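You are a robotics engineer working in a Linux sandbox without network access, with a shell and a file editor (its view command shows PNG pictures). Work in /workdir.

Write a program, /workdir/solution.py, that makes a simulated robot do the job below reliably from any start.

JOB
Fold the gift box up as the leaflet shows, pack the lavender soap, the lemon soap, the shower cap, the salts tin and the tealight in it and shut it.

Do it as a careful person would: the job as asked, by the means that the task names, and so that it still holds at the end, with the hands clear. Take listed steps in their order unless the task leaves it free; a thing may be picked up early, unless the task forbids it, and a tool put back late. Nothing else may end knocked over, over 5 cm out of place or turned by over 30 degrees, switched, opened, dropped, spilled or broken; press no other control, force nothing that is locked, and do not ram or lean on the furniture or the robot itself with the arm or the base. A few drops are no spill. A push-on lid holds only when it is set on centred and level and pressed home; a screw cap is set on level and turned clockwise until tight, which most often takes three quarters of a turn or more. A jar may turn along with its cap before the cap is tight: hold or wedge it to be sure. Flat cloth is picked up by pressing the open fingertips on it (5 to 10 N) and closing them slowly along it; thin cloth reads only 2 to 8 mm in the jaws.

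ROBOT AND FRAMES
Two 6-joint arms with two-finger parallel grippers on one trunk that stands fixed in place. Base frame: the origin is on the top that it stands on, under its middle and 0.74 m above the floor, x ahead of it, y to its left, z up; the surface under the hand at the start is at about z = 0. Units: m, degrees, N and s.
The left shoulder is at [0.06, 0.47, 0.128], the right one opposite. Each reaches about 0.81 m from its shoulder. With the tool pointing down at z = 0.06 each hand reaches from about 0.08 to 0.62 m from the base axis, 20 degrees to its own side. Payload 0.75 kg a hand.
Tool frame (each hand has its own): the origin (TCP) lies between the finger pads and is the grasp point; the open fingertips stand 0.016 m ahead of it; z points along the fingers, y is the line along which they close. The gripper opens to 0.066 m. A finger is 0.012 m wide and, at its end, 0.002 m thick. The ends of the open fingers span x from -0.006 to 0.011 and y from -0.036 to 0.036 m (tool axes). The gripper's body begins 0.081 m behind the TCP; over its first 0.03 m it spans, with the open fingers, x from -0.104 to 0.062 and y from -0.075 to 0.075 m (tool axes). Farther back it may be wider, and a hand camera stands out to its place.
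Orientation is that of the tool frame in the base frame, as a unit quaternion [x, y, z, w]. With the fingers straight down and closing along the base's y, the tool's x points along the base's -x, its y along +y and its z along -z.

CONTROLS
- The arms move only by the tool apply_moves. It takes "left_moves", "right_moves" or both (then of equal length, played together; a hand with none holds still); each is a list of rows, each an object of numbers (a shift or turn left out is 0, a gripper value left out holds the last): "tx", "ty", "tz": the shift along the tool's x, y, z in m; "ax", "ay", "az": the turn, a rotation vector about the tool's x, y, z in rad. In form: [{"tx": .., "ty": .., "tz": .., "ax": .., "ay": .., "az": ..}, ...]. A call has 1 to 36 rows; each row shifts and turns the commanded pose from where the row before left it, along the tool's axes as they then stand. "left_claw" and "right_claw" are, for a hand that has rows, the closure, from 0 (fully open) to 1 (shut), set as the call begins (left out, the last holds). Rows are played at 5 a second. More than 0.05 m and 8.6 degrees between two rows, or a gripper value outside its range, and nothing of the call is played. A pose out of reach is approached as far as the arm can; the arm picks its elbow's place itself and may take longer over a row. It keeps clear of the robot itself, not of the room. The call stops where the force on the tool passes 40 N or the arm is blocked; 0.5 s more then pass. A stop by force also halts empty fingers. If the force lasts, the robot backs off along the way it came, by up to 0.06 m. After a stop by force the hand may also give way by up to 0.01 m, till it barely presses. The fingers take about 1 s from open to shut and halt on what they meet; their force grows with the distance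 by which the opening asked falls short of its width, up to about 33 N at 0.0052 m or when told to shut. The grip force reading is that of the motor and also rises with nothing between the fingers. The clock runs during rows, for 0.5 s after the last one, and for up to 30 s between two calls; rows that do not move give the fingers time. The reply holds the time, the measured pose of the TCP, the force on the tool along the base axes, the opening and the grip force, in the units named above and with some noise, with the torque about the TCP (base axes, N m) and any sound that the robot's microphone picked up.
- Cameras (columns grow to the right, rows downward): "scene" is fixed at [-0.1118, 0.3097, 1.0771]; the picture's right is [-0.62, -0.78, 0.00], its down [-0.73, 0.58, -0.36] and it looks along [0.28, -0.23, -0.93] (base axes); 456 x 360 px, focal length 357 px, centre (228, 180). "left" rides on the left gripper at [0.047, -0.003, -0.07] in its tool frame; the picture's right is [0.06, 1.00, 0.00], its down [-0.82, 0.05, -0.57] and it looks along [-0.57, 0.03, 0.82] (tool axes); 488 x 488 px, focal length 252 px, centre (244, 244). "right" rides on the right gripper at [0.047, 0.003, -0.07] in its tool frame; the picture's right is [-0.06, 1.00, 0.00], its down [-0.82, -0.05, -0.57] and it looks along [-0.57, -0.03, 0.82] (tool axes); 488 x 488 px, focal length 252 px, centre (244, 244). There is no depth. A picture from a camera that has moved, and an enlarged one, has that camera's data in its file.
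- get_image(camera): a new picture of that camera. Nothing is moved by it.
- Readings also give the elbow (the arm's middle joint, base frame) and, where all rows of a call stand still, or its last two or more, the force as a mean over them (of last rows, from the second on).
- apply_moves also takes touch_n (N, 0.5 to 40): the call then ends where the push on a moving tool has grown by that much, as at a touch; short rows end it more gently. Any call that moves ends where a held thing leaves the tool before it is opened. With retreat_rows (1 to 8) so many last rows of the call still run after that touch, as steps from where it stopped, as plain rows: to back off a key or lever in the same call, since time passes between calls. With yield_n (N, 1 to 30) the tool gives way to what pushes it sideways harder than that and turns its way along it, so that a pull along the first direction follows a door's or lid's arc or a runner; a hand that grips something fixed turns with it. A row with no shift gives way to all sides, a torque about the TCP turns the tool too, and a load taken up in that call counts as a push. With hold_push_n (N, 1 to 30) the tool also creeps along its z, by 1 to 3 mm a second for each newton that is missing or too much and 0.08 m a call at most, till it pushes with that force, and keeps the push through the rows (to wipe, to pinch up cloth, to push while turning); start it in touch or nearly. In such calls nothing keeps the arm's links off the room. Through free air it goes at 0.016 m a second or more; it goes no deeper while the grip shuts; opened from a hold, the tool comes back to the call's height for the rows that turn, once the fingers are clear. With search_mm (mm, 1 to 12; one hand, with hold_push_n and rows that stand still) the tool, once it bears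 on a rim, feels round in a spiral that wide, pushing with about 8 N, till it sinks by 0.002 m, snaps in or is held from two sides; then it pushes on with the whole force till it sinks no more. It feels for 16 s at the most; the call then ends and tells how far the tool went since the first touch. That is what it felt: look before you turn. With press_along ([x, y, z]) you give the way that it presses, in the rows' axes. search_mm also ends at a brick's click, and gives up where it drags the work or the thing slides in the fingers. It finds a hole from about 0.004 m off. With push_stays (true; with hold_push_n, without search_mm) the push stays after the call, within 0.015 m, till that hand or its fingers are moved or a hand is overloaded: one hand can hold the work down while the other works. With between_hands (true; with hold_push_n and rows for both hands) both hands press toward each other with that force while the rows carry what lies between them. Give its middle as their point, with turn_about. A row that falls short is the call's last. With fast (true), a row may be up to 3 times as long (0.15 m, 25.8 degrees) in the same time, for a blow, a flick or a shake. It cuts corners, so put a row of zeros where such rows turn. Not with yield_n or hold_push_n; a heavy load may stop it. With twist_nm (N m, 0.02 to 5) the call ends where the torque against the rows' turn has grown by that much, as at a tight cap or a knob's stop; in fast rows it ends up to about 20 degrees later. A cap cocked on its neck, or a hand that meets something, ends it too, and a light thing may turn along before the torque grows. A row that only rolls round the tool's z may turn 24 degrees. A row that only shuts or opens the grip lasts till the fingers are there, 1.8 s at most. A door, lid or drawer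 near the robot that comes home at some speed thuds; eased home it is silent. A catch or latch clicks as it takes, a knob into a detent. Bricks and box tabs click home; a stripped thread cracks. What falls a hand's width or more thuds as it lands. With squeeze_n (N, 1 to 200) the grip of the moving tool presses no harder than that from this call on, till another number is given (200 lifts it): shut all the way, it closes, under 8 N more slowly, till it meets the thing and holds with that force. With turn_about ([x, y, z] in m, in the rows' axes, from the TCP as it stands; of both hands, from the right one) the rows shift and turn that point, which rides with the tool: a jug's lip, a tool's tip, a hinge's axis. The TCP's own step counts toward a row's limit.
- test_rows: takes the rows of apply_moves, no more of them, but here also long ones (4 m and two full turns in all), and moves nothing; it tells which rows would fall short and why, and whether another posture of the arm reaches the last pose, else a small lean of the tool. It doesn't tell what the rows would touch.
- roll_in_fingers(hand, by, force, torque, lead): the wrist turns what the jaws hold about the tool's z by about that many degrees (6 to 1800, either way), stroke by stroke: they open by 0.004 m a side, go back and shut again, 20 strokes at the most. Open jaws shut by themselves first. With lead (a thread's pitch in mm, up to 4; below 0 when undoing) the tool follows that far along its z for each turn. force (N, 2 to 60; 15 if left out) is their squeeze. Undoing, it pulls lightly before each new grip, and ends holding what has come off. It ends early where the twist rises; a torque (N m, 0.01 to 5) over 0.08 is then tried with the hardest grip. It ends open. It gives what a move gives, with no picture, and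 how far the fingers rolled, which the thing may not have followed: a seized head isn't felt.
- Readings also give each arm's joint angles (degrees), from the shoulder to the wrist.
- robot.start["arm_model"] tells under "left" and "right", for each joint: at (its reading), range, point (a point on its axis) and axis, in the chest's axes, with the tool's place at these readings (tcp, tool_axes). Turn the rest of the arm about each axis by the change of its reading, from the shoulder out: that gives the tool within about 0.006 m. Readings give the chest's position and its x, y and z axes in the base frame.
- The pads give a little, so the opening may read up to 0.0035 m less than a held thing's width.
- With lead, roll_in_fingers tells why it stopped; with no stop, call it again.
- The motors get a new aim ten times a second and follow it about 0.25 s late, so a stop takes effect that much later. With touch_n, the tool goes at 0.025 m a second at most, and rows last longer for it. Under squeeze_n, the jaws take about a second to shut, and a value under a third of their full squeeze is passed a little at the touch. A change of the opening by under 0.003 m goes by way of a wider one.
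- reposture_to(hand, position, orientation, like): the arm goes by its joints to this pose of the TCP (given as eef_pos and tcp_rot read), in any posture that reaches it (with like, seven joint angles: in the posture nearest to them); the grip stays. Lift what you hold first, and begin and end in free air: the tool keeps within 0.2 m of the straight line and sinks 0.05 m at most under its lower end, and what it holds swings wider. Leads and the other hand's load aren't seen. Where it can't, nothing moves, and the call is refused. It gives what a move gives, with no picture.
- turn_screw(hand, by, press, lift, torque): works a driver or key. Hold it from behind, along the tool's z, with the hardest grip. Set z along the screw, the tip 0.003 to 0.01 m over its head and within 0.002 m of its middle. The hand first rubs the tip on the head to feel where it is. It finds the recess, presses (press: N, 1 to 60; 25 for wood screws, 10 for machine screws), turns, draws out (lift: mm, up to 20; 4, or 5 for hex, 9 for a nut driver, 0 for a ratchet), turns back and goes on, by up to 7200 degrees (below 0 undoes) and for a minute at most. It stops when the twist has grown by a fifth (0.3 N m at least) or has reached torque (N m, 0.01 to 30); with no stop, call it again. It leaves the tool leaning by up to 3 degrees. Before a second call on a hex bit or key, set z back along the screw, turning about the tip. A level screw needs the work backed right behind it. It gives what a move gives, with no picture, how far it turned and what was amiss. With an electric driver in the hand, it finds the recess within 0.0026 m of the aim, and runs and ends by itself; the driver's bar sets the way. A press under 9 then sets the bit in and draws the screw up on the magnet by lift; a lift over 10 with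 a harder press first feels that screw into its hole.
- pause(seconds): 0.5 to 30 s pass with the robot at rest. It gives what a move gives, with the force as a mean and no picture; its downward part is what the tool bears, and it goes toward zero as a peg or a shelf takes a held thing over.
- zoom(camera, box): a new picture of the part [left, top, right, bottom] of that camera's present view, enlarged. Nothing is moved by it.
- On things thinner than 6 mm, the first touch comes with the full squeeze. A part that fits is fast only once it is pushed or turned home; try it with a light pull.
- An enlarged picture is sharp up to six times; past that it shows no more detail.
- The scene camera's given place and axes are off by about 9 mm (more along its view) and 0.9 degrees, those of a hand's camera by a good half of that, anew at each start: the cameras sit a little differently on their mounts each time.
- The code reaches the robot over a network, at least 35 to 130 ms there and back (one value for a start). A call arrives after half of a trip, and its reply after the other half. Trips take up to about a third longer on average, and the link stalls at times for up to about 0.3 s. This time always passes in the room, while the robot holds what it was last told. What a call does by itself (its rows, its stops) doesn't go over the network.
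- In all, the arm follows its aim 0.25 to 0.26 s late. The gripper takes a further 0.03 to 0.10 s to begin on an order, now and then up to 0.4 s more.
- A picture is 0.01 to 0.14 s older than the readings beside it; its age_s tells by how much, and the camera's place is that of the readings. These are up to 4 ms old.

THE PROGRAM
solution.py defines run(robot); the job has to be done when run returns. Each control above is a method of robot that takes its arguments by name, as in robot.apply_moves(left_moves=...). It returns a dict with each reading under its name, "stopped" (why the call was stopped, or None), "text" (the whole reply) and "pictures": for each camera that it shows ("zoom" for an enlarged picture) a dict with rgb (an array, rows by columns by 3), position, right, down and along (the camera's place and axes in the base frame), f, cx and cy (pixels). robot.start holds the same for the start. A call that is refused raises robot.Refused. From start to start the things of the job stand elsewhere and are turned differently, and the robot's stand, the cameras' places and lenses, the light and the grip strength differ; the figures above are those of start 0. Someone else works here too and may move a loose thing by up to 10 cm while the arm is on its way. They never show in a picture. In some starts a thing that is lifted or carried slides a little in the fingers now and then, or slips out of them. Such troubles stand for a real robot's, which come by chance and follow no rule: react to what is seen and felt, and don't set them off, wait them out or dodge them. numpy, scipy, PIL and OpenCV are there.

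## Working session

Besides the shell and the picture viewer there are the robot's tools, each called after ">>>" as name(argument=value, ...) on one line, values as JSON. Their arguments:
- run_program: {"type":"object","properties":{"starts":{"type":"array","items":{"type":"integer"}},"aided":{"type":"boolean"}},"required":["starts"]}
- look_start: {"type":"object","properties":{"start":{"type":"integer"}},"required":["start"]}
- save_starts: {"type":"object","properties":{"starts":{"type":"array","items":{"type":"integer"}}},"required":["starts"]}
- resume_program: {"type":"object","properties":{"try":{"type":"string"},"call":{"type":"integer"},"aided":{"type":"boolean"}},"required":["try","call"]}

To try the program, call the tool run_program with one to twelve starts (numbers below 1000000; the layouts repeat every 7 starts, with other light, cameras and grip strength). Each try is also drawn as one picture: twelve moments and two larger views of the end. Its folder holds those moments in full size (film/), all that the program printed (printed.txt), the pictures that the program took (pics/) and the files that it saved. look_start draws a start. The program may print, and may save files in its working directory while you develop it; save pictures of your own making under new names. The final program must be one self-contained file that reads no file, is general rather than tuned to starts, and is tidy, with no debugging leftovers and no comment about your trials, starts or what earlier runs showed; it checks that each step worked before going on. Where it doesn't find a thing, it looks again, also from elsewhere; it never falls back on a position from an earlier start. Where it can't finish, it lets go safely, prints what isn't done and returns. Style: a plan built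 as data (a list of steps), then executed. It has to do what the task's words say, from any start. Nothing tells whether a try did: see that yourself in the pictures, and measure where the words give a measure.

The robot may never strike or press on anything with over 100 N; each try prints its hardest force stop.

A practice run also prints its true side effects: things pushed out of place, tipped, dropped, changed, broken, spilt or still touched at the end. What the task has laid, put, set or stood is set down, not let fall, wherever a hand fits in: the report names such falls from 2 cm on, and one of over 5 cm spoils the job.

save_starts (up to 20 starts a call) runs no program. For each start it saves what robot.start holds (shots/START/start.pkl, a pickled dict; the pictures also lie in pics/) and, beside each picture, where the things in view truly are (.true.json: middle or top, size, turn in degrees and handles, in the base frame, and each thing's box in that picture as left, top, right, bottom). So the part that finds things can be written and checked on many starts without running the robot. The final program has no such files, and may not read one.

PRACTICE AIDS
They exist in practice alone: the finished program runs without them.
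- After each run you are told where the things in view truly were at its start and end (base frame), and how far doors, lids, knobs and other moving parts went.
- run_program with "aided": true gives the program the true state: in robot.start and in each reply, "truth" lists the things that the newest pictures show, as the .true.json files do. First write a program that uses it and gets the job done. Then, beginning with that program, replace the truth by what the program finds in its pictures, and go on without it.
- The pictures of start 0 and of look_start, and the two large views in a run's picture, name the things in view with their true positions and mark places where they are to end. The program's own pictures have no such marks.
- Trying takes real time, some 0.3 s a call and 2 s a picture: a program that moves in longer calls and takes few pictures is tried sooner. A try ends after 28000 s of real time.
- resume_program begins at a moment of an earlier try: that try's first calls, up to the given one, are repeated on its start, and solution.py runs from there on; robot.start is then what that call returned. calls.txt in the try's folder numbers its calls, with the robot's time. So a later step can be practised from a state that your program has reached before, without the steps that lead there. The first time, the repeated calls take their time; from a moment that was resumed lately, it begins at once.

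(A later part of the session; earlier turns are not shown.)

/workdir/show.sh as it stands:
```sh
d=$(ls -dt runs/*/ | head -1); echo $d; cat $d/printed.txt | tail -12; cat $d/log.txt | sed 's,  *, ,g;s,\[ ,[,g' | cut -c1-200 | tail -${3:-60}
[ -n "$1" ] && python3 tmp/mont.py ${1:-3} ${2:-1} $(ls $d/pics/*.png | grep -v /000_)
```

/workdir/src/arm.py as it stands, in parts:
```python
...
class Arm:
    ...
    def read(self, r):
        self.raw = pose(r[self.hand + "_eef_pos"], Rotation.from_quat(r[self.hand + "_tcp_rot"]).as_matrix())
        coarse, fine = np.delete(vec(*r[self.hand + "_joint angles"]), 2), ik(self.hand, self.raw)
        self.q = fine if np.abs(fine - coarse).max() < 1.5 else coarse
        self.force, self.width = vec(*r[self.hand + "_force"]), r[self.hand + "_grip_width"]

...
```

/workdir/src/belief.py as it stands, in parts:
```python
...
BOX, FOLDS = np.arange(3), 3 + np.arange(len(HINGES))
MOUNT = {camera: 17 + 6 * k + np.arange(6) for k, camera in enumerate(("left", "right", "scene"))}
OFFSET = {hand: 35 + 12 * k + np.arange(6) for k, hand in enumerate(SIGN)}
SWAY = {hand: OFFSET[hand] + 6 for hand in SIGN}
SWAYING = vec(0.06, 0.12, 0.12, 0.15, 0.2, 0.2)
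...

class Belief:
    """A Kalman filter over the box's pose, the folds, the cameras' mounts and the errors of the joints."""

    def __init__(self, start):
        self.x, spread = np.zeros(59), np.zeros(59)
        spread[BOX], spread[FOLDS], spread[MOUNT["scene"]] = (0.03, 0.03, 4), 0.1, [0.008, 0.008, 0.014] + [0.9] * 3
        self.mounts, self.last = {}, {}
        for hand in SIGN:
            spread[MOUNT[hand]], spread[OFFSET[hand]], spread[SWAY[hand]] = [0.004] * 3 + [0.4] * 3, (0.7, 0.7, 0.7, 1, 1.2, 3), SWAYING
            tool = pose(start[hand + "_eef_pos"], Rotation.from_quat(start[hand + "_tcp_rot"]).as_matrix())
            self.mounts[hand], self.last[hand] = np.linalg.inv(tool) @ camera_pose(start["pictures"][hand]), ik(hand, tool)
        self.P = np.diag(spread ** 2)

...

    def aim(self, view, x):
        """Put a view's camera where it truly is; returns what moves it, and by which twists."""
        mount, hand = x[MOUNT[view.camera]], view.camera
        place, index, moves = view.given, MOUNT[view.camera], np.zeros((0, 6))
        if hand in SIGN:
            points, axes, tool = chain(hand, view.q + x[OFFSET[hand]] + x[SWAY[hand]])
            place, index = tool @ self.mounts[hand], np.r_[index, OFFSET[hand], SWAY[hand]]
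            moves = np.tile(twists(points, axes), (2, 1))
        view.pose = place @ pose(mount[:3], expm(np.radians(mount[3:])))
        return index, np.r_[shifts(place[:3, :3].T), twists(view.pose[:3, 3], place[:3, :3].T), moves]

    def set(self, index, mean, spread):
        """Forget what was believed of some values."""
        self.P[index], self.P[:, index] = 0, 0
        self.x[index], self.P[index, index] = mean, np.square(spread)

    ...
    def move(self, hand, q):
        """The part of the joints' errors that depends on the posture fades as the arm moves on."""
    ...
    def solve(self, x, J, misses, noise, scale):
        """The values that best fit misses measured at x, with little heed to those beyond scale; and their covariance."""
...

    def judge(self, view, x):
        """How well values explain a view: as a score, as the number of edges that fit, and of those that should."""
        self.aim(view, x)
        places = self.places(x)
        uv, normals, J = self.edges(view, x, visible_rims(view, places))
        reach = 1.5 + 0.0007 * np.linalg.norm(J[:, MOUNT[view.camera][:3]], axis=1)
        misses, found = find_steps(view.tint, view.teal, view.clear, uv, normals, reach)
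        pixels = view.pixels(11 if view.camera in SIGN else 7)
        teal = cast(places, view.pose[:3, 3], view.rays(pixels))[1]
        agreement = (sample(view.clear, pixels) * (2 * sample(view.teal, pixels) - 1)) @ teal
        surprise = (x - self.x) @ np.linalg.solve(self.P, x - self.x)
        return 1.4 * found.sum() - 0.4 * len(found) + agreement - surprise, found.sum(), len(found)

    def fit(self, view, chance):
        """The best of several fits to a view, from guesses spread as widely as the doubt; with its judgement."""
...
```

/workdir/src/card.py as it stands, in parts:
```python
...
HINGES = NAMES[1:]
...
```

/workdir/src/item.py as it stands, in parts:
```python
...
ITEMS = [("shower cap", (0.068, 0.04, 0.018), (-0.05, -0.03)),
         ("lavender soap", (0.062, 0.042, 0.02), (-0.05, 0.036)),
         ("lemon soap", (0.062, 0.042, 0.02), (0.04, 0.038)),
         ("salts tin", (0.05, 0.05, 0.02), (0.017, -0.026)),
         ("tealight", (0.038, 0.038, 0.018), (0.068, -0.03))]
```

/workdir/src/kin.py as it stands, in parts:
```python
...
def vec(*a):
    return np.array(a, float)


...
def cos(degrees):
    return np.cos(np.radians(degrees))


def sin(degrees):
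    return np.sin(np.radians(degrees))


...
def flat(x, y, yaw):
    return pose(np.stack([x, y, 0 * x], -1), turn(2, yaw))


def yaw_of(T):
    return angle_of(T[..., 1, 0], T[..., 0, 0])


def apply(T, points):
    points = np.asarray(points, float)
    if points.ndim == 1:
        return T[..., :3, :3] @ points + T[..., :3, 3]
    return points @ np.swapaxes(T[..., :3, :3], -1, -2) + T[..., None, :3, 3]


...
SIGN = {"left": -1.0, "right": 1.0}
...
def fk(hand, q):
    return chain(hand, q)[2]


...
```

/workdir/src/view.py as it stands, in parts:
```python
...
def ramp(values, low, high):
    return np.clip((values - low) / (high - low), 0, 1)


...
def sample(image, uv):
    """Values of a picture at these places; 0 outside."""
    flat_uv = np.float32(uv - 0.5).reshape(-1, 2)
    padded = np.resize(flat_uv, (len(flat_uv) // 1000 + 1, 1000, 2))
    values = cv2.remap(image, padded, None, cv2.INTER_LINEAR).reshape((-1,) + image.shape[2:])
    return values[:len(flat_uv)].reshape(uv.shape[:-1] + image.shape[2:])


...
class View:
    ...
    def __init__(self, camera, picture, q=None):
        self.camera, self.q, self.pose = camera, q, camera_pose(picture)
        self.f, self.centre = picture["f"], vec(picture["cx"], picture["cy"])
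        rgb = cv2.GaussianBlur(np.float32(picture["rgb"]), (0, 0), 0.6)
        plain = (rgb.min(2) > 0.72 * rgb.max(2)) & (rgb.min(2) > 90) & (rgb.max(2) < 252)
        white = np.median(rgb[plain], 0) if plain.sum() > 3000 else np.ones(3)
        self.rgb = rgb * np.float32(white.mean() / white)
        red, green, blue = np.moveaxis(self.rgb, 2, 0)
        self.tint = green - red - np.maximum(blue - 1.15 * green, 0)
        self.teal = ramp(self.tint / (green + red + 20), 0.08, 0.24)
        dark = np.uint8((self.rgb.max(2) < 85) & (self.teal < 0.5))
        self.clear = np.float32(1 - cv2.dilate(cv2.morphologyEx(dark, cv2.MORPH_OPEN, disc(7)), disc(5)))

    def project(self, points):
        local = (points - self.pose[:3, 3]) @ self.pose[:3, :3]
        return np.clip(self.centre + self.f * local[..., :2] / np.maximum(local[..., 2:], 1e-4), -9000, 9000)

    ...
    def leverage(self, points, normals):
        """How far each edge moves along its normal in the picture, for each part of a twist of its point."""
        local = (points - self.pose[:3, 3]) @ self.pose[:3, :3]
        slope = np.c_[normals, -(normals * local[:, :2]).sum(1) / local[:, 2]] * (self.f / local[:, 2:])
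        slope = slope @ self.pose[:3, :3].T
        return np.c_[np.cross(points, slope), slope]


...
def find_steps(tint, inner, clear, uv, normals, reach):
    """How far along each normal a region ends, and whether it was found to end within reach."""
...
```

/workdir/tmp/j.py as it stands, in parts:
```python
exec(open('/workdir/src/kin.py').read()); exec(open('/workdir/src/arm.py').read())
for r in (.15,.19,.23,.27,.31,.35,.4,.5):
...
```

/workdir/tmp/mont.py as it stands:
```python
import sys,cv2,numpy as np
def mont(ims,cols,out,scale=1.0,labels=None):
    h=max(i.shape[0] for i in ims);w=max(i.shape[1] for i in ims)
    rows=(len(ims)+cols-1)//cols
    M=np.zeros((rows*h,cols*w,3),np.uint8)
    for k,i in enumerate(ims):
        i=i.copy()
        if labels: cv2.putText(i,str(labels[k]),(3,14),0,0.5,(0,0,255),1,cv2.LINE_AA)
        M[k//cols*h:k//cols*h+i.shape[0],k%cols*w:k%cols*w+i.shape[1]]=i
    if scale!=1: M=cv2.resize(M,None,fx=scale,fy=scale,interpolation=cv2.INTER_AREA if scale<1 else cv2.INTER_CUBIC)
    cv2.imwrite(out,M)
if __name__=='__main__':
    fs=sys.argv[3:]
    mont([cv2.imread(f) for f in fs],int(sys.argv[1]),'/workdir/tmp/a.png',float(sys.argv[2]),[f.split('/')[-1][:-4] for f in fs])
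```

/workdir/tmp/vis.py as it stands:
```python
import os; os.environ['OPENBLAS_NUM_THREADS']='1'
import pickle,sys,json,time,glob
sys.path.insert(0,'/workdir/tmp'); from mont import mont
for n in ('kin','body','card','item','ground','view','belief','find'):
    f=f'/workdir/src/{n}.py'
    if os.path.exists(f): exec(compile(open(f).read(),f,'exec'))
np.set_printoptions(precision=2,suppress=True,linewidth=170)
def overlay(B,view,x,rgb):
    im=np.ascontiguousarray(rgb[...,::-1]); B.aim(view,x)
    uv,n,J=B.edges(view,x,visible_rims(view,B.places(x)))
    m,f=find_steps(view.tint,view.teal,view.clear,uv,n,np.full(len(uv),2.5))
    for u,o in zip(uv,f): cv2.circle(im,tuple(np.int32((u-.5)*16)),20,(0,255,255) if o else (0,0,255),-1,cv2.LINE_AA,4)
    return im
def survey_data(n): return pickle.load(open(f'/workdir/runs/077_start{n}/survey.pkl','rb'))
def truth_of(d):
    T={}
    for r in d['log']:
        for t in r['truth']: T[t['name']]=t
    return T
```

```bash
cd /workdir && python3 - <<'EOF'
s=open('src/belief.py').read()
s=s.replace("[0.004] * 3 + [0.4] * 3, (0.7, 0.7, 0.7, 1, 1.2, 3), SWAYING","[0.004, 0.004, 0.006] + [0.35] * 3, (1.3, 0.7, 0.7, 3, 1.6, 2.5), SWAYING")
s=s.replace('''    def judge(self''','''    def sight_fingers(self, views, width):
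        """Find a hand camera's place on the gripper from the outline of the open fingertips."""
        view, index = copy.copy(views[0]), MOUNT[views[0].camera]
        light = np.max([v.rgb.max(2) for v in views], 0)
        points, directions = finger_edges(width)
        x = self.x
        for reach in (30, 20, 10, 5, 3, 3):
            moves = self.aim(view, x)[1][:6]
            tool = fk(view.camera, view.q + x[OFFSET[view.camera]] + x[SWAY[view.camera]])
            uv, normals = view.normals(apply(tool, points), directions @ tool[:3, :3].T)
            misses, found = find_steps(-light, ramp(light, 115, 70), 1 + 0 * light, uv, normals, np.full(len(uv), reach))
            J = np.zeros((len(uv), len(x)))
            J[:, index] = -view.leverage(apply(tool, points), normals) @ moves.T
            x, P = self.solve(x, J[found], misses[found], 0.8, reach)
        if found.mean() > 0.7:
            self.x, self.P = x, P
        return found.mean()

    def judge(self''')
s=s.replace('''class Belief:''','''def finger_edges(width):
    """Points on the fingertips' outline as a hand's camera sees it, in the tool frame, and their directions."""
    lines = [((0.0087, 0.0004, 0), -X, (0.002, 0.008, 5)), ((-0.0013, 0.0004, 0), vec(-0.341, 0.09, -1), (0.003, 0.035, 10)),
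             ((0.0087, 0.0021, 0), vec(-0.203, -0.431, 1), (-0.003, -0.028, 10))]
    edges = np.array([(vec(0, width / 2, 0.0156) + corner + t * way, way) for corner, way, span in lines for t in np.linspace(*span)])
    return np.r_[edges[:, 0], edges[:, 0] * (1, -1, 1)], np.r_[-edges[:, 1], edges[:, 1] * (1, -1, 1)]


class Belief:''')
open('src/belief.py','w').write(s)
s=open('src/kin.py').read()
open('src/kin.py','w').write('import copy\n'+s)
EOF
cat > tmp/t3.py <<'EOF'
exec(open('/workdir/tmp/vis.py').read())
SWAYING*=float(sys.argv[1]); S=[];E=[]
for n in (0,1,2,3,4,5,6,7,10,16):
    d=survey_data(n); T=truth_of(d); B=Belief(d['start']); t=T['gift box']; true=vec(*t['centre'][:2],t['yaw']); B.set(BOX,true+(.01,-.01,1),(.02,.02,2))
    ch=np.random.default_rng(0); V=[B.view(r['cam'],r['pic']) for r in d['log']]
    ff=[B.sight_fingers([v for v in V if v.camera==h],d['log'][1]['w'][h]) for h in SIGN]
    V.sort(key=lambda v:v.camera!='scene'); q=[]
    for k,v in enumerate(V):
        h=v.camera
        if h in SIGN: B.move(h,v.q)
        x0=B.x; P0=B.P; B.x,B.P,j=B.fit(v,ch); q.append(round(j[1]/max(j[2],1),2))
        if k>=7:
            f=lambda x:np.linalg.inv(flat(*x[BOX]))@fk(h,v.q+x[OFFSET[h]]+x[SWAY[h]])
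            dx=B.x-x0; E.append(np.r_[(f(B.x)-f(x0))[:3,3]*1000,dx@np.linalg.solve(P0,dx)]); S.append(B.x[SWAY[h]])
    print(n,ff,q,(B.x[BOX]-true)*(1000,1000,1),B.x[OFFSET['left']],B.x[OFFSET['right']])
print(np.sqrt(np.mean(np.square(E),0)),np.median(np.array(E)[:,3]),np.std(S,0),np.sqrt(np.diag(B.P))[OFFSET['left']])
EOF
python3 tmp/t3.py 1 > tmp/o1.txt & python3 tmp/t3.py 2.5 | tail -1; wait; cat tmp/o1.txt
```

```text
[0.97 1.   1.19 1.11] 0.6589427673579896 [0.03 0.07 0.05 0.13 0.12 0.09] [0.46 0.41 0.42 0.24 0.31 0.61]
0 [np.float64(1.0), np.float64(1.0)] [np.float64(1.0), np.float64(1.0), np.float64(1.0), np.float64(0.99), np.float64(0.99), np.float64(0.99), np.float64(0.99), np.float64(0.99), np.float64(1.0), np.float64(0.99), np.float64(1.0)] [ 2.37 -2.33  0.61] [-3.14 -0.33  0.18  5.91 -0.1   0.98] [-2.8  -0.24 -0.05  4.87 -0.89 -2.18]
1 [np.float64(1.0), np.float64(1.0)] [np.float64(1.0), np.float64(0.98), np.float64(0.98), np.float64(0.98), np.float64(1.0), np.float64(0.98), np.float64(1.0), np.float64(1.0), np.float64(1.0), np.float64(1.0), np.float64(1.0)] [-4.52 -2.39 -0.25] [-1.98 -0.44  0.03  4.93  0.55  3.69] [-0.3  -0.24  0.27  0.04  0.05 -1.2 ]
2 [np.float64(1.0), np.float64(1.0)] [np.float64(0.9), np.float64(0.89), np.float64(0.9), np.float64(1.0), np.float64(1.0), np.float64(1.0), np.float64(0.99), np.float64(1.0), np.float64(1.0), np.float64(1.0), np.float64(1.0)] [0.54 2.08 0.79] [-0.22 -0.19 -0.01 -0.57  0.55 -1.71] [-0.38 -0.57  0.41  2.99 -1.35  1.12]
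3 [np.float64(1.0), np.float64(1.0)] [np.float64(1.0), np.float64(1.0), np.float64(1.0), np.float64(0.99), np.float64(0.99), np.float64(1.0), np.float64(0.99), np.float64(1.0), np.float64(0.99), np.float64(1.0), np.float64(0.99)] [ 5.82 -0.41 -0.38] [ 0.73  0.31  0.14  0.69 -2.98 -0.32] [-0.49 -0.02 -0.32  0.12 -1.03 -0.36]
4 [np.float64(1.0), np.float64(1.0)] [np.float64(1.0), np.float64(1.0), np.float64(1.0), np.float64(1.0), np.float64(1.0), np.float64(1.0), np.float64(1.0), np.float64(1.0), np.float64(1.0), np.float64(1.0), np.float64(1.0)] [-2.62 -1.28 -0.83] [ 0.28  0.13 -0.09  0.35 -0.82  2.18] [-0.32 -0.12  0.4   0.56  0.15  2.58]
5 [np.float64(1.0), np.float64(1.0)] [np.float64(1.0), np.float64(1.0), np.float64(1.0), np.float64(0.99), np.float64(0.99), np.float64(0.99), np.float64(0.99), np.float64(0.99), np.float64(1.0), np.float64(1.0), np.float64(1.0)] [ 1.11 -0.78 -0.26] [-0.23  0.16 -0.06  1.79 -0.81 -3.82] [-0.68 -0.66 -0.01  1.06  0.67  0.08]
6 [np.float64(1.0), np.float64(1.0)] [np.float64(1.0), np.float64(0.99), np.float64(0.99), np.float64(0.93), np.float64(1.0), np.float64(0.98), np.float64(1.0), np.float64(0.93), np.float64(1.0), np.float64(1.0), np.float64(1.0)] [ 3.36 -1.98  0.56] [-2.04  0.18  0.04  3.43  2.34 -3.34] [ 2.16  0.11  0.17 -2.74 -2.7  -0.1 ]
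7 [np.float64(1.0), np.float64(1.0)] [np.float64(1.0), np.float64(1.0), np.float64(1.0), np.float64(0.99), np.float64(0.99), np.float64(0.99), np.float64(0.99), np.float64(1.0), np.float64(1.0), np.float64(0.99), np.float64(1.0)] [ 2.68 -2.92  0.66] [-2.42 -0.29  0.26  5.83 -0.27  1.52] [-1.47 -0.27 -0.03  4.33 -0.82 -1.02]
10 [np.float64(1.0), np.float64(1.0)] [np.float64(1.0), np.float64(1.0), np.float64(1.0), np.float64(0.99), np.float64(1.0), np.float64(1.0), np.float64(0.99), np.float64(1.0), np.float64(1.0), np.float64(1.0), np.float64(1.0)] [ 5.88 -1.25 -0.67] [ 0.46  0.2   0.15  0.56 -3.02 -0.95] [-0.49 -0.07  0.2   0.04 -1.58  0.07]
16 [np.float64(1.0), np.float64(1.0)] [np.float64(1.0), np.float64(1.0), np.float64(1.0), np.float64(0.99), np.float64(0.99), np.float64(1.0), np.float64(0.99), np.float64(0.99), np.float64(1.0), np.float64(1.0), np.float64(1.0)] [1.17 4.23 0.61] [-0.97 -0.11 -0.23 -0.53  1.   -2.43] [-0.32 -0.55  0.19  3.01 -1.48  1.47]
[0.87 0.71 0.83 1.98] 1.0268378262047988 [0.01 0.03 0.02 0.07 0.06 0.06] [0.37 0.36 0.36 0.13 0.18 0.49]
```

```bash
cd /workdir && cat > tmp/t4.py <<'EOF'
exec(open('/workdir/tmp/vis.py').read())
import re
d=survey_data(4); B0=Belief(d['start']); B0.set(BOX,(.229,-.2025,-8.2),(.0005,.0005,.1))
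ch=np.random.default_rng(0); V=[B0.view(r['cam'],r['pic']) for r in d['log']]
for h in SIGN: B0.sight_fingers([v for v in V if v.camera==h],d['log'][1]['w'][h])
for v in V:
    if v.camera in SIGN: B0.move(v.camera,v.q)
    B0.x,B0.P,j=B0.fit(v,ch)
ims=[];lab=[]
for run in sys.argv[1:]:
    D=f'/workdir/runs/{run}_start4'; looks=re.findall(r'\* (\d+) (left|right|scene)',open(D+'/log.txt').read())
    pics=sorted(f for f in glob.glob(D+'/pics/*.png') if '/000_' not in f)[-len(looks):]; prev=None
    for (n,cam),f in zip(looks,pics):
        assert cam in f,(n,cam,f)
        st=pickle.load(open(f'{D}/st{n}.pkl','rb')); pic=json.load(open(f[:-3]+'json')); pic['rgb']=cv2.imread(f)[...,::-1]
        B=copy.deepcopy(B0); a=vec(*[st['angles'][k] for k in HINGES]); box=vec(*st['box'][:2,3],yaw_of(st['box']))
        sd=np.where(np.abs(a)>1.5,3,.3); w=np.flatnonzero(np.abs(a-prev)>6) if prev is not None else []; sd[w]=14; prev=a
        B.set(BOX,box+ch.normal(size=3)*(.003,.003,1),(.004,.004,1.2)); B.set(FOLDS,a+ch.normal(size=14)*sd*.8,sd)
        v=B.view(cam,pic)
        if cam in SIGN: B.move(cam,v.q)
        t0=time.time(); x,P,j=B.fit(v,ch); s=np.sqrt(np.diag(P))
        print(run,n,cam[0],'%d/%d'%j[1:],np.round((x[BOX]-box)*(1000,1000,1),1),' '.join('%s %.0f:%+.1f~%.1f'%(HINGES[k].replace(' ear','E'),a[k],x[FOLDS][k]-a[k],s[FOLDS][k]) for k in range(14) if k in w or abs(x[FOLDS][k]-a[k])>max(3,2.5*s[FOLDS][k])),'%.1fs'%(time.time()-t0))
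        ims.append(overlay(B,v,x,pic['rgb'])); lab.append(n)
pickle.dump((ims,lab),open('/workdir/tmp/ov.pkl','wb'))
EOF
cat > tmp/ov.py <<'EOF'
import pickle,sys; sys.path.insert(0,'/workdir/tmp'); from mont import mont
ims,lab=pickle.load(open('/workdir/tmp/ov.pkl','rb')); k=[lab.index(a) for a in sys.argv[3:]]
mont([ims[i] for i in k],int(sys.argv[1]),'/workdir/tmp/a.png',float(sys.argv[2]),[lab[i] for i in k])
EOF
python3 tmp/t4.py 067 076 066
```

```text
067 1 s 483/483 [-0.2  0.1 -0.2]  0.6s
067 4 r 92/92 [ 0.4 -0.5 -0.3]  0.3s
067 19 r 80/80 [ 0.8  0.2 -0.2] side+ 20:-1.0~1.4 0.5s
067 24 r 41/41 [ 0.7 -0.9  0.2] side+ 144:-0.0~1.3 frontE+ -20:+1.7~1.0 backE+ -20:+9.4~14.0 0.9s
067 27 r 114/114 [-0.7 -1.4 -0.1] side+ 88:-0.9~0.4 0.4s
067 32 r 131/134 [-2.1 -2.1  0. ]  0.3s
067 47 r 96/104 [-2.1 -0.1  0.1] side- 18:-1.2~1.5 0.6s
067 52 r 39/40 [-2.2 -0.5  0.3] side- 146:+0.7~13.8 frontE- -25:+7.8~14.0 backE- -25:-12.8~14.0 0.8s
067 55 r 107/107 [-1.5 -1.8  0.3] side- 89:-1.2~0.7 frontE- -18:+3.0~14.0 backE- -18:+0.3~0.5 0.9s
067 59 r 186/188 [-2.6 -1.2 -0.1]  0.4s
067 69 r 50/60 [-1.   0.4 -0.3] frontE+ 88:-0.2~0.5 0.5s
067 73 r 91/92 [ 0.5 -1.3 -0.4]  0.3s
067 83 r 39/42 [ 0.2 -0.7  0.2] backE+ 87:-0.1~0.5 0.5s
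067 87 r 12/13 [-0.6  2.2 -0.2]  0.3s
067 91 r 6/9 [ 0.5  0.4 -0.7]  0.3s
067 94 r 162/163 [-2.5 -1.  -0.2]  0.4s
067 104 r 56/59 [-1.5 -1.9  0.3] frontE- 87:-0.2~0.4 0.4s
067 108 r 13/13 [0.2 1.3 0. ]  0.2s
067 112 r 12/12 [-0.3 -0.3  0.4]  0.2s
067 115 l 67/71 [-0.6  1.3  0.2]  0.2s
067 125 l 100/104 [-0.1  0.1 -0.4] backE- 87:+0.1~0.5 0.5s
067 129 r 9/10 [ 2.7 -3.1  0.9]  0.2s
076 126 l 102/107 [-0.6 -0.4 -0.4]  0.3s
076 127 s 317/321 [ 0.8  0.5 -0.3]  0.4s
076 130 l 154/154 [ 1.2  3.1 -0.3]  0.3s
076 135 l 0/0 [4.8 0.1 0.6]  0.1s
076 140 l 0/0 [-0.8  3.8 -1.4]  0.2s
076 143 r 9/12 [-2.1 -0.3  0.2]  0.3s
076 148 r 19/21 [-1.1 -2.4 -0.2]  0.3s
076 151 r 56/56 [-0.1 -1.5 -0.3]  0.2s
076 155 r 33/33 [-1.7 -1.  -0.2]  0.2s
076 157 r 31/32 [-0.4 -0.9 -0.3] frontE+ 87:-8.0~3.0 0.2s
076 159 r 32/32 [-1.3 -0.9 -0.2]  0.2s
076 161 r 30/30 [ 0.1 -0.1 -0.4]  0.2s
076 163 r 34/34 [ 0.3 -0.5 -0.3]  0.3s
076 165 r 32/32 [-1.  -0.7 -0.3]  0.3s
076 167 r 31/31 [-1.5 -0.8 -0.2]  0.3s
076 169 r 30/30 [-0.  -1.  -0.5]  0.3s
076 171 r 31/32 [ 0.3 -0.9 -0.3]  0.3s
076 173 r 46/47 [-2.  -0.4 -0. ] top 19:-6.4~4.8 inner 21:+5.4~5.2 0.7s
076 174 r 46/47 [-0.4 -0.3 -0.3]  0.3s
076 176 r 47/47 [ 0.5 -0.5 -0.1] top 5:-2.0~5.2 inner 6:+1.7~5.9 0.7s
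076 178 r 30/30 [-1.5 -1.6 -0.2]  0.3s
076 180 r 91/93 [ 1.6  0.  -0.3] front 24:-0.5~1.2 top 17:-6.0~7.3 inner 17:+5.5~7.1 1.0s
076 182 r 102/107 [ 1.1  0.6 -0.3] front 86:-0.9~2.8 top 9:+4.0~3.6 inner 10:-3.2~2.2 1.1s
076 184 r 36/38 [ 0.8  0.6 -0.3] top 81:+2.0~8.2 inner 16:-10.2~8.4 frontE+ 93:+7.7~3.0 0.8s
076 187 r 135/137 [-1.2 -0.7 -0.1] front 51:+0.9~2.0 top 46:-27.0~3.1 inner 7:+30.5~2.7 1.0s
076 188 r 91/95 [ 0.5  0.  -0.3]  0.3s
076 190 r 19/20 [2.2 2.7 0.8] front 51:-4.6~1.7 frontE- 86:+19.8~14.0 0.3s
076 192 r 26/27 [-2.7 -1.6  2. ] front 71:-2.8~1.9 top 66:+2.7~3.2 0.6s
076 194 r 49/49 [ 0.6 -0.6 -0.3] front 90:-0.5~0.5 top 72:-0.5~2.7 0.6s
076 196 r 35/35 [ 0.7 -2.4 -0.2] front 90:+3.1~0.5 top 90:+6.6~12.5 0.4s
076 198 r 25/25 [ 0.1 -0.3 -0.1] top 98:-11.3~7.8 inner 24:-6.7~12.6 0.6s
076 200 r 22/24 [ 1.2  3.5 -0.2] inner 57:+2.1~14.0 0.5s
076 202 r 20/22 [-0.6  1.4 -0.2] inner 70:+9.6~14.0 0.5s
076 204 r 22/24 [ 2.1  1.  -0.3] top 74:+13.2~10.8 inner 97:-3.9~14.0 0.6s
076 206 r 22/24 [-0.  -1.7 -0.1]  0.2s
076 208 r 32/32 [-2.6 -2.8  0.2] front 90:+3.9~0.4 0.2s
076 210 r 31/31 [ 0.2 -2.6  0.2] front 90:+3.7~0.4 0.2s
076 211 r 29/29 [-2.1  1.1  0.3] frontE+ 90:-4.4~1.7 0.2s
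076 212 s 308/312 [0.4 1.4 0.1]  0.5s
066 501 l 107/117 [ 0.7 -0.2 -0.4]  0.3s
066 505 l 92/92 [ 0.2 -1.3  0.1]  0.2s
066 509 l 26/28 [ 2.7 -1.5  0.1]  0.2s
066 511 s 218/238 [-0.4 -2.8  0.2] back 55:-10.8~2.8 lid 8:+13.2~3.4 1.1s
066 513 s 124/171 [ 4.9 -7.2  0.1] front 90:+6.1~1.1 back 55:+8.9~2.5 lid 14:+33.2~3.3 0.6s
066 516 r 66/73 [ 1.  -3.   0.1] lid 59:+35.1~2.7 0.6s
066 518 r 18/65 [ 3.9 -0.2 -3. ] flap 98:-15.2~14.0 side+ 89:-3.7~1.4 0.7s
066 520 r 3/55 [-0.1  1.   0.5] front 90:+5.6~1.3 lid 72:-22.4~14.0 0.6s
066 522 r 48/72 [-0.9 -0.5 -0.8] back 90:+10.0~1.2 flap 114:+3.6~14.0 0.9s
066 525 r 96/98 [ 1.9 -0.7  0.3] lid 92:-0.6~1.5 flap 89:-10.2~14.0 0.8s
066 528 r 141/148 [ 0.3 -2.3  0.2]  0.4s
066 530 l 113/113 [-1.   1.5  0.3]  0.4s
066 531 s 202/221 [-1.   1.4  0.1] side- 90:+4.0~1.5 0.6s
```

```bash
cd /workdir && grep '\*' runs/066_start4/log.txt | cut -c1-170; python3 tmp/ov.py 4 0.8 187 188 208 211 511 513 516 518 520 522 525 530
```

```text
  * 501 left [ 0.207 -0.038] -6.3 0 {}
  * 505 left [ 0.207 -0.038] -6.3 0 {}
  * 0 -1 30 [[ 1.     -0.     -0.    ]
  * 509 left [ 0.207 -0.039] -6.3 0 {'lid': -0.7, 'back': 24.1}
  * 511 scene [ 0.207 -0.039] -6.3 0 {'lid': 7.9, 'back': 55.1}
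  * 513 scene [ 0.207 -0.039] -6.3 0 {'lid': 14.2}
  * 516 right [ 0.205 -0.046] -5.8 0 {'lid': 59.4}
  * 518 right [ 0.205 -0.046] -5.8 0 {'flap': 97.8, 'back ear+': 90.1}
  * 520 right [ 0.204 -0.052] -4.5 0 {'lid': 71.5, 'flap': 102.9}
  * 522 right [ 0.203 -0.057] -4.0 0 {'lid': 75.1, 'flap': 114.1, 'back': 90.5}
  * 525 right [ 0.203 -0.058] -4.0 0 {'lid': 91.7, 'flap': 88.6, 'side-': 89.5, 'side+': 89.5}
  * 528 right [ 0.203 -0.058] -4.0 0 {'lid': 92.6, 'flap': 87.1, 'back': 87.6, 'back ear+': 89.7}
  * 530 left [ 0.203 -0.058] -4.0 0 {}
  * 531 scene [ 0.203 -0.058] -4.0 None {}
```

View /workdir/tmp/a.png

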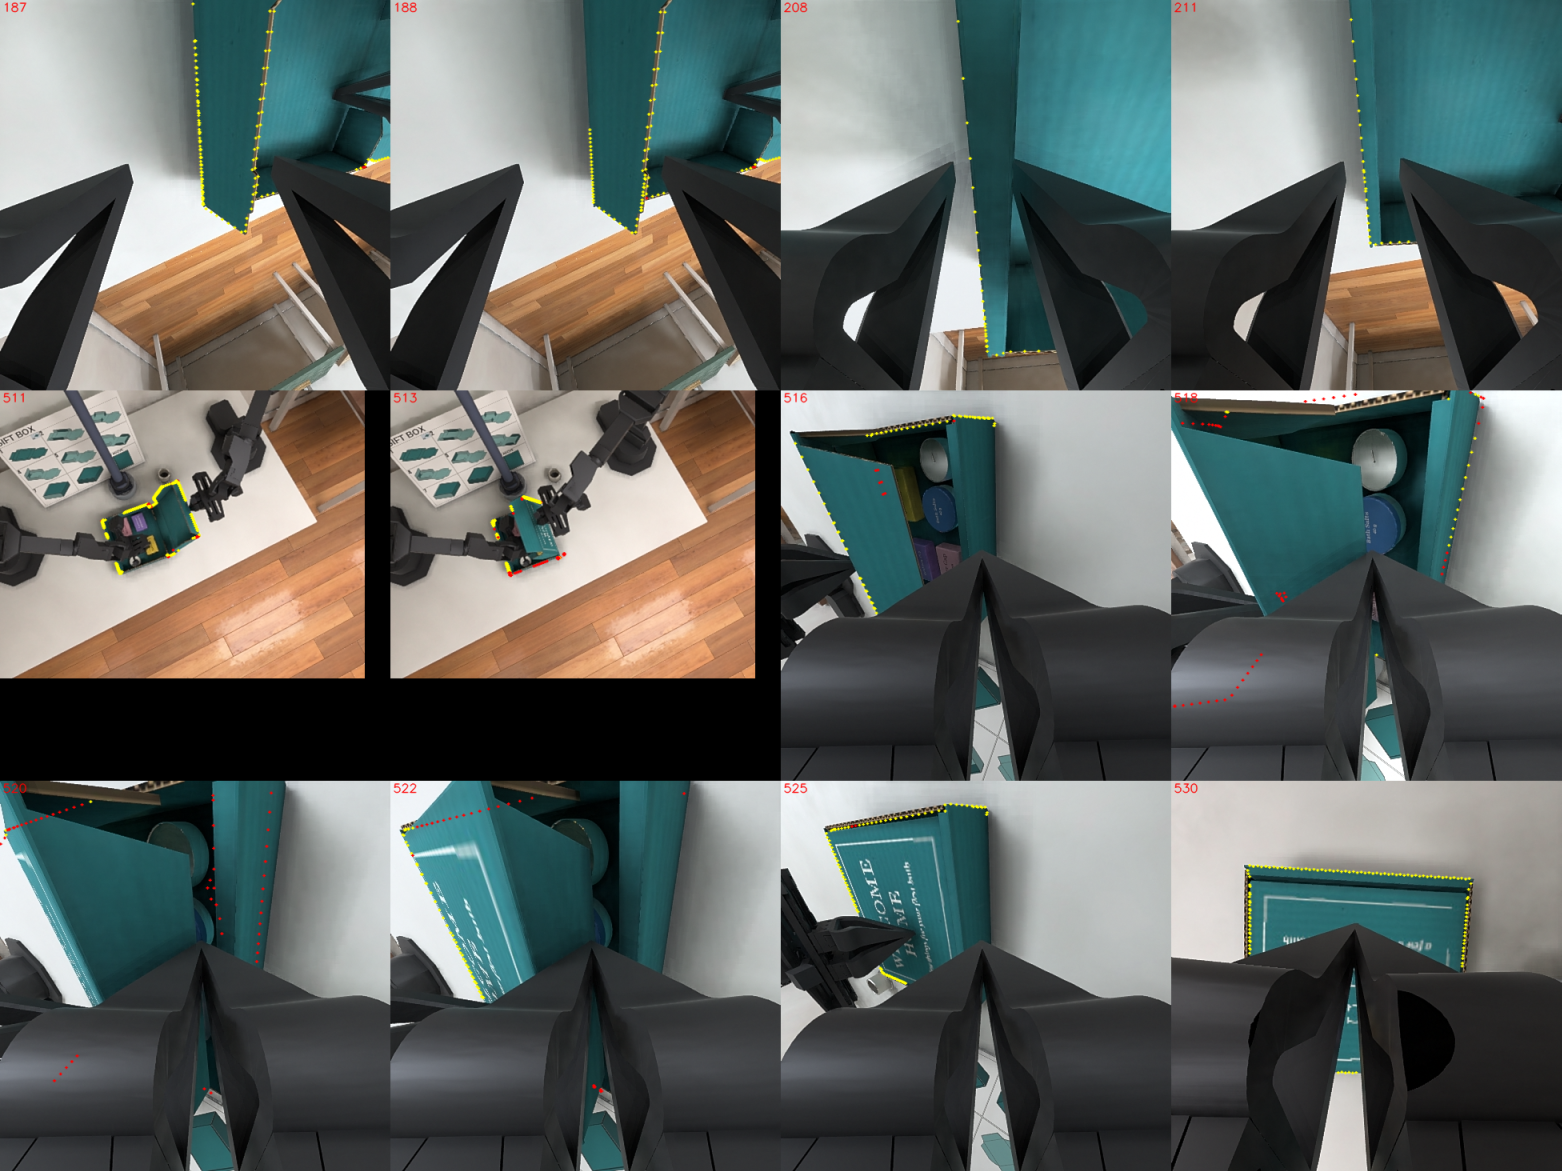

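```bash
cd /workdir && python3 - <<'EOF'
s=open('src/view.py').read()
s=s.replace("dark = np.uint8((self.rgb.max(2) < 85) & (self.teal < 0.5))","dark = np.uint8((self.rgb.max(2) < (62 if camera in SIGN else 85)) & (self.teal < 0.5))")
s=s.replace('''    def project(self''','''    def hide_fingers(self, tool, width):
        """Leave out what the camera's own gripper hides."""
        for s in (1, -1):
            outline = vec((0.02, 0.017, -0.022), (0.011, -0.001, 0.017), (-0.002, -0.0015, 0.017), (-0.03, 0.006, -0.064))
            uv = self.project(apply(tool, (outline + width / 2 * Y) * (1, s, 1)))
            corners = np.r_[uv, [(uv[-1, 0], 2000), (2000 * s, 2000), (2000 * s, uv[0, 1])]]
            cv2.fillPoly(self.clear, [np.int32(corners)], 0)

    def project(self''')
open('src/view.py','w').write(s)
s=open('src/belief.py').read()
s=s.replace('''    def aim(self, view, x):''','''    def tool(self, view, x):
        return fk(view.camera, view.q + x[OFFSET[view.camera]] + x[SWAY[view.camera]])

    def aim(self, view, x):''')
s=s.replace("            tool = fk(view.camera, view.q + x[OFFSET[view.camera]] + x[SWAY[view.camera]])\n","            tool = self.tool(view, x)\n")
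open('src/belief.py','w').write(s)
EOF
cat >> tmp/vis.py <<'EOF'
def calibrated(n):
    f=f'/workdir/tmp/cal{n}.pkl'; d=survey_data(n); T=truth_of(d); B=Belief(d['start']); t=T['gift box']; B.set(BOX,vec(*t['centre'][:2],t['yaw']),(.02,.02,2))
    ch=np.random.default_rng(0); V=[B.view(r['cam'],r['pic']) for r in d['log']]
    if os.path.exists(f): B.x,B.P=pickle.load(open(f,'rb'))
    else:
        for h in SIGN: B.sight_fingers([v for v in V if v.camera==h],.0658)
        for v in V:
            if v.camera in SIGN: B.move(v.camera,v.q)
            B.x,B.P,j=B.fit(v,ch)
        pickle.dump((B.x,B.P),open(f,'wb'))
    for v,r in zip(V,d['log']):
        B.aim(v,B.x); v.arms=r['q']
        if v.camera in SIGN: v.hide_fingers(B.tool(v,B.x),.0658)
    return d,T,B,V
STARTS=(0,1,2,3,4,5,6,7,10,16)
EOF
cat > tmp/t5.py <<'EOF'
exec(open('/workdir/tmp/vis.py').read())
S={}; ims=[]
for n in STARTS:
    d,T,B,V=calibrated(n); row=[]
    for v in V:
        hsv=cv2.cvtColor(v.rgb/255,cv2.COLOR_RGB2HSV)
        for name,size,_ in ITEMS:
            c=vec(*T[name]['centre'][:2],size[2]); a=np.arange(0,360,30); ring=np.c_[cos(a),sin(a),0*a]
            uv=v.project(c+.012*ring)
            if sample(v.clear,v.project(c+.03*ring)).min()<.9: continue
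            S.setdefault(name,[]).append(np.r_[np.median(sample(hsv,uv),0),np.median(sample(hsv,v.project(c+.026*ring))[:,2]),np.percentile(sample(hsv,v.project(c+.026*ring))[:,2],85)])
            if name=='tealight' and len(row)<7:
                g=np.mgrid[-.05:.05:.001,-.05:.05:.001].transpose(1,2,0); row.append(np.uint8(np.clip(sample(v.rgb,v.project(c+np.dstack([g,0*g[...,0]])))[...,::-1],0,255)))
    ims+=row+[np.zeros((100,100,3),'u1')]*(7-len(row))
for k,s in S.items(): s=np.array(s); print(k,len(s),np.percentile(s,[2,50,98],axis=0).T.tolist().__repr__()[:0],np.round(np.percentile(s,[2,50,98],axis=0).T,2).tolist(),np.percentile(s[:,2]/s[:,4],[2,10,50]))
mont(ims,14,'/workdir/tmp/a.png',1)
EOF
python3 tmp/t5.py
```

```text
shower cap 52  [[328.95, 340.74, 344.17], [0.19, 0.26, 0.29], [0.68, 0.83, 0.96], [0.6, 0.79, 0.96], [0.7, 0.86, 0.98]] [0.93 0.94 0.97]
lavender soap 42  [[231.32, 256.89, 262.41], [0.06, 0.35, 0.38], [0.76, 0.84, 1.02], [0.72, 0.78, 0.99], [0.76, 0.84, 1.02]] [0.93 0.97 1.  ]
lemon soap 69  [[48.26, 49.85, 54.07], [0.41, 0.64, 0.67], [0.72, 0.85, 0.98], [0.65, 0.79, 0.93], [0.74, 0.86, 0.98]] [0.92 0.94 0.98]
salts tin 65  [[214.47, 215.34, 217.58], [0.42, 0.56, 0.58], [0.58, 0.74, 0.82], [0.54, 0.68, 0.8], [0.59, 0.74, 0.91]] [0.89 0.92 0.99]
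tealight 61  [[65.59, 224.83, 296.94], [0.01, 0.03, 0.06], [0.84, 0.96, 1.03], [0.61, 0.82, 0.99], [0.7, 0.87, 1.02]] [0.99 1.02 1.09]
```

View /workdir/tmp/a.png

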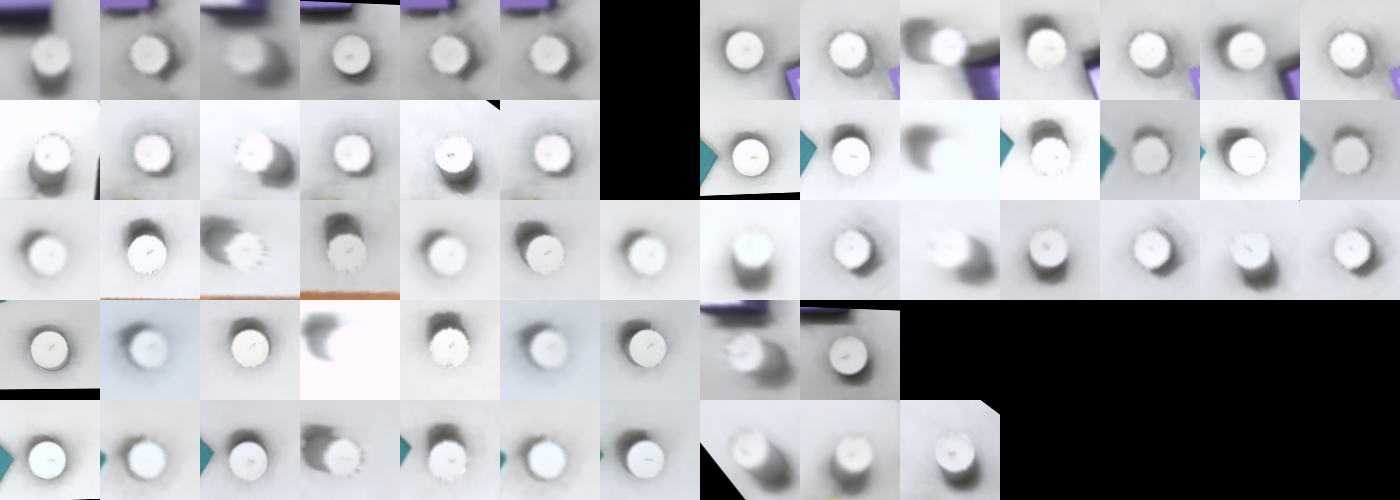

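```bash
cd /workdir && grep -l "item " runs/0[56]*/log.txt; grep "\* item\|\* held" runs/052_start4/log.txt | head -30 | cut -c1-120; ls runs/052_start4/pics/*.png | xargs -n1 basename | tr '\n' ' '; python3 tmp/mont.py 6 0.53 $(ls runs/052_start4/pics/*.png | grep -v /000_ | grep -v scene | tail -24)
```

```text
runs/051_start4/log.txt
runs/052_start4/log.txt
runs/068_start4/log.txt
  * item lavender soap [0.191 0.353 0.   ] 120 in box [-0.0994  0.4841  0.    ]
  * held lavender soap [-0.0084 -0.0013  0.0243]
  * item lavender soap [ 0.188 -0.098  0.003] -3 in box [-0.0571  0.032   0.003 ]
  * item shower cap [0.236 0.468 0.   ] -178 in box [-0.0386  0.5318  0.    ]
  * held shower cap [ 0.0055 -0.0001  0.0243]
  * item shower cap [ 0.161 -0.09   0.003] -5 in box [-0.0573 -0.0299  0.003 ]
  * item lemon soap [-0.136  0.283  0.   ] 135 in box [-0.3903  0.3113  0.    ]
  * item lemon soap [-0.136  0.283  0.   ] 135 in box [-0.3905  0.3111  0.    ]
  * held lemon soap [ 0.0012 -0.0005  0.0223]
  * item lemon soap [ 0.262 -0.032  0.003] -5 in box [0.0374 0.0379 0.003 ]
  * item salts tin [0.014 0.267 0.   ] -11 in box [-0.2395  0.3104  0.    ]
  * held salts tin [-0.0111 -0.0003  0.026 ]
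  * item salts tin [ 0.243 -0.094  0.003] -4 in box [ 0.0248 -0.0266  0.003 ]
  * item tealight [0.394 0.271 0.   ] 116 in box [0.1383 0.3517 0.    ]
  * held tealight [0.0058 0.0019 0.0148]
  * item tealight [-0.054  0.247  0.   ] 31 in box [-0.305   0.2827  0.    ]
  * item tealight [-0.054  0.247  0.   ] 31 in box [-0.2935  0.2514  0.    ]
  * held tealight [-0.012  -0.0005  0.0245]
  * item tealight [ 0.278 -0.077  0.003] -7 in box [ 0.0752 -0.0301  0.003 ]
385_scene.png 387_left.png 392_left.png 397_left.png 401_right.png 405_right.png 407_left.png 413_left.png 419_left.png 421_left.png 423_left.png 429_left.png 434_left.png 437_left.png 442_left.png 447_left.png 449_left.png 454_left.png 460_left.png 462_left.png 466_left.png 468_left.png 473_left.png 479_left.png 481_scene.png 
```

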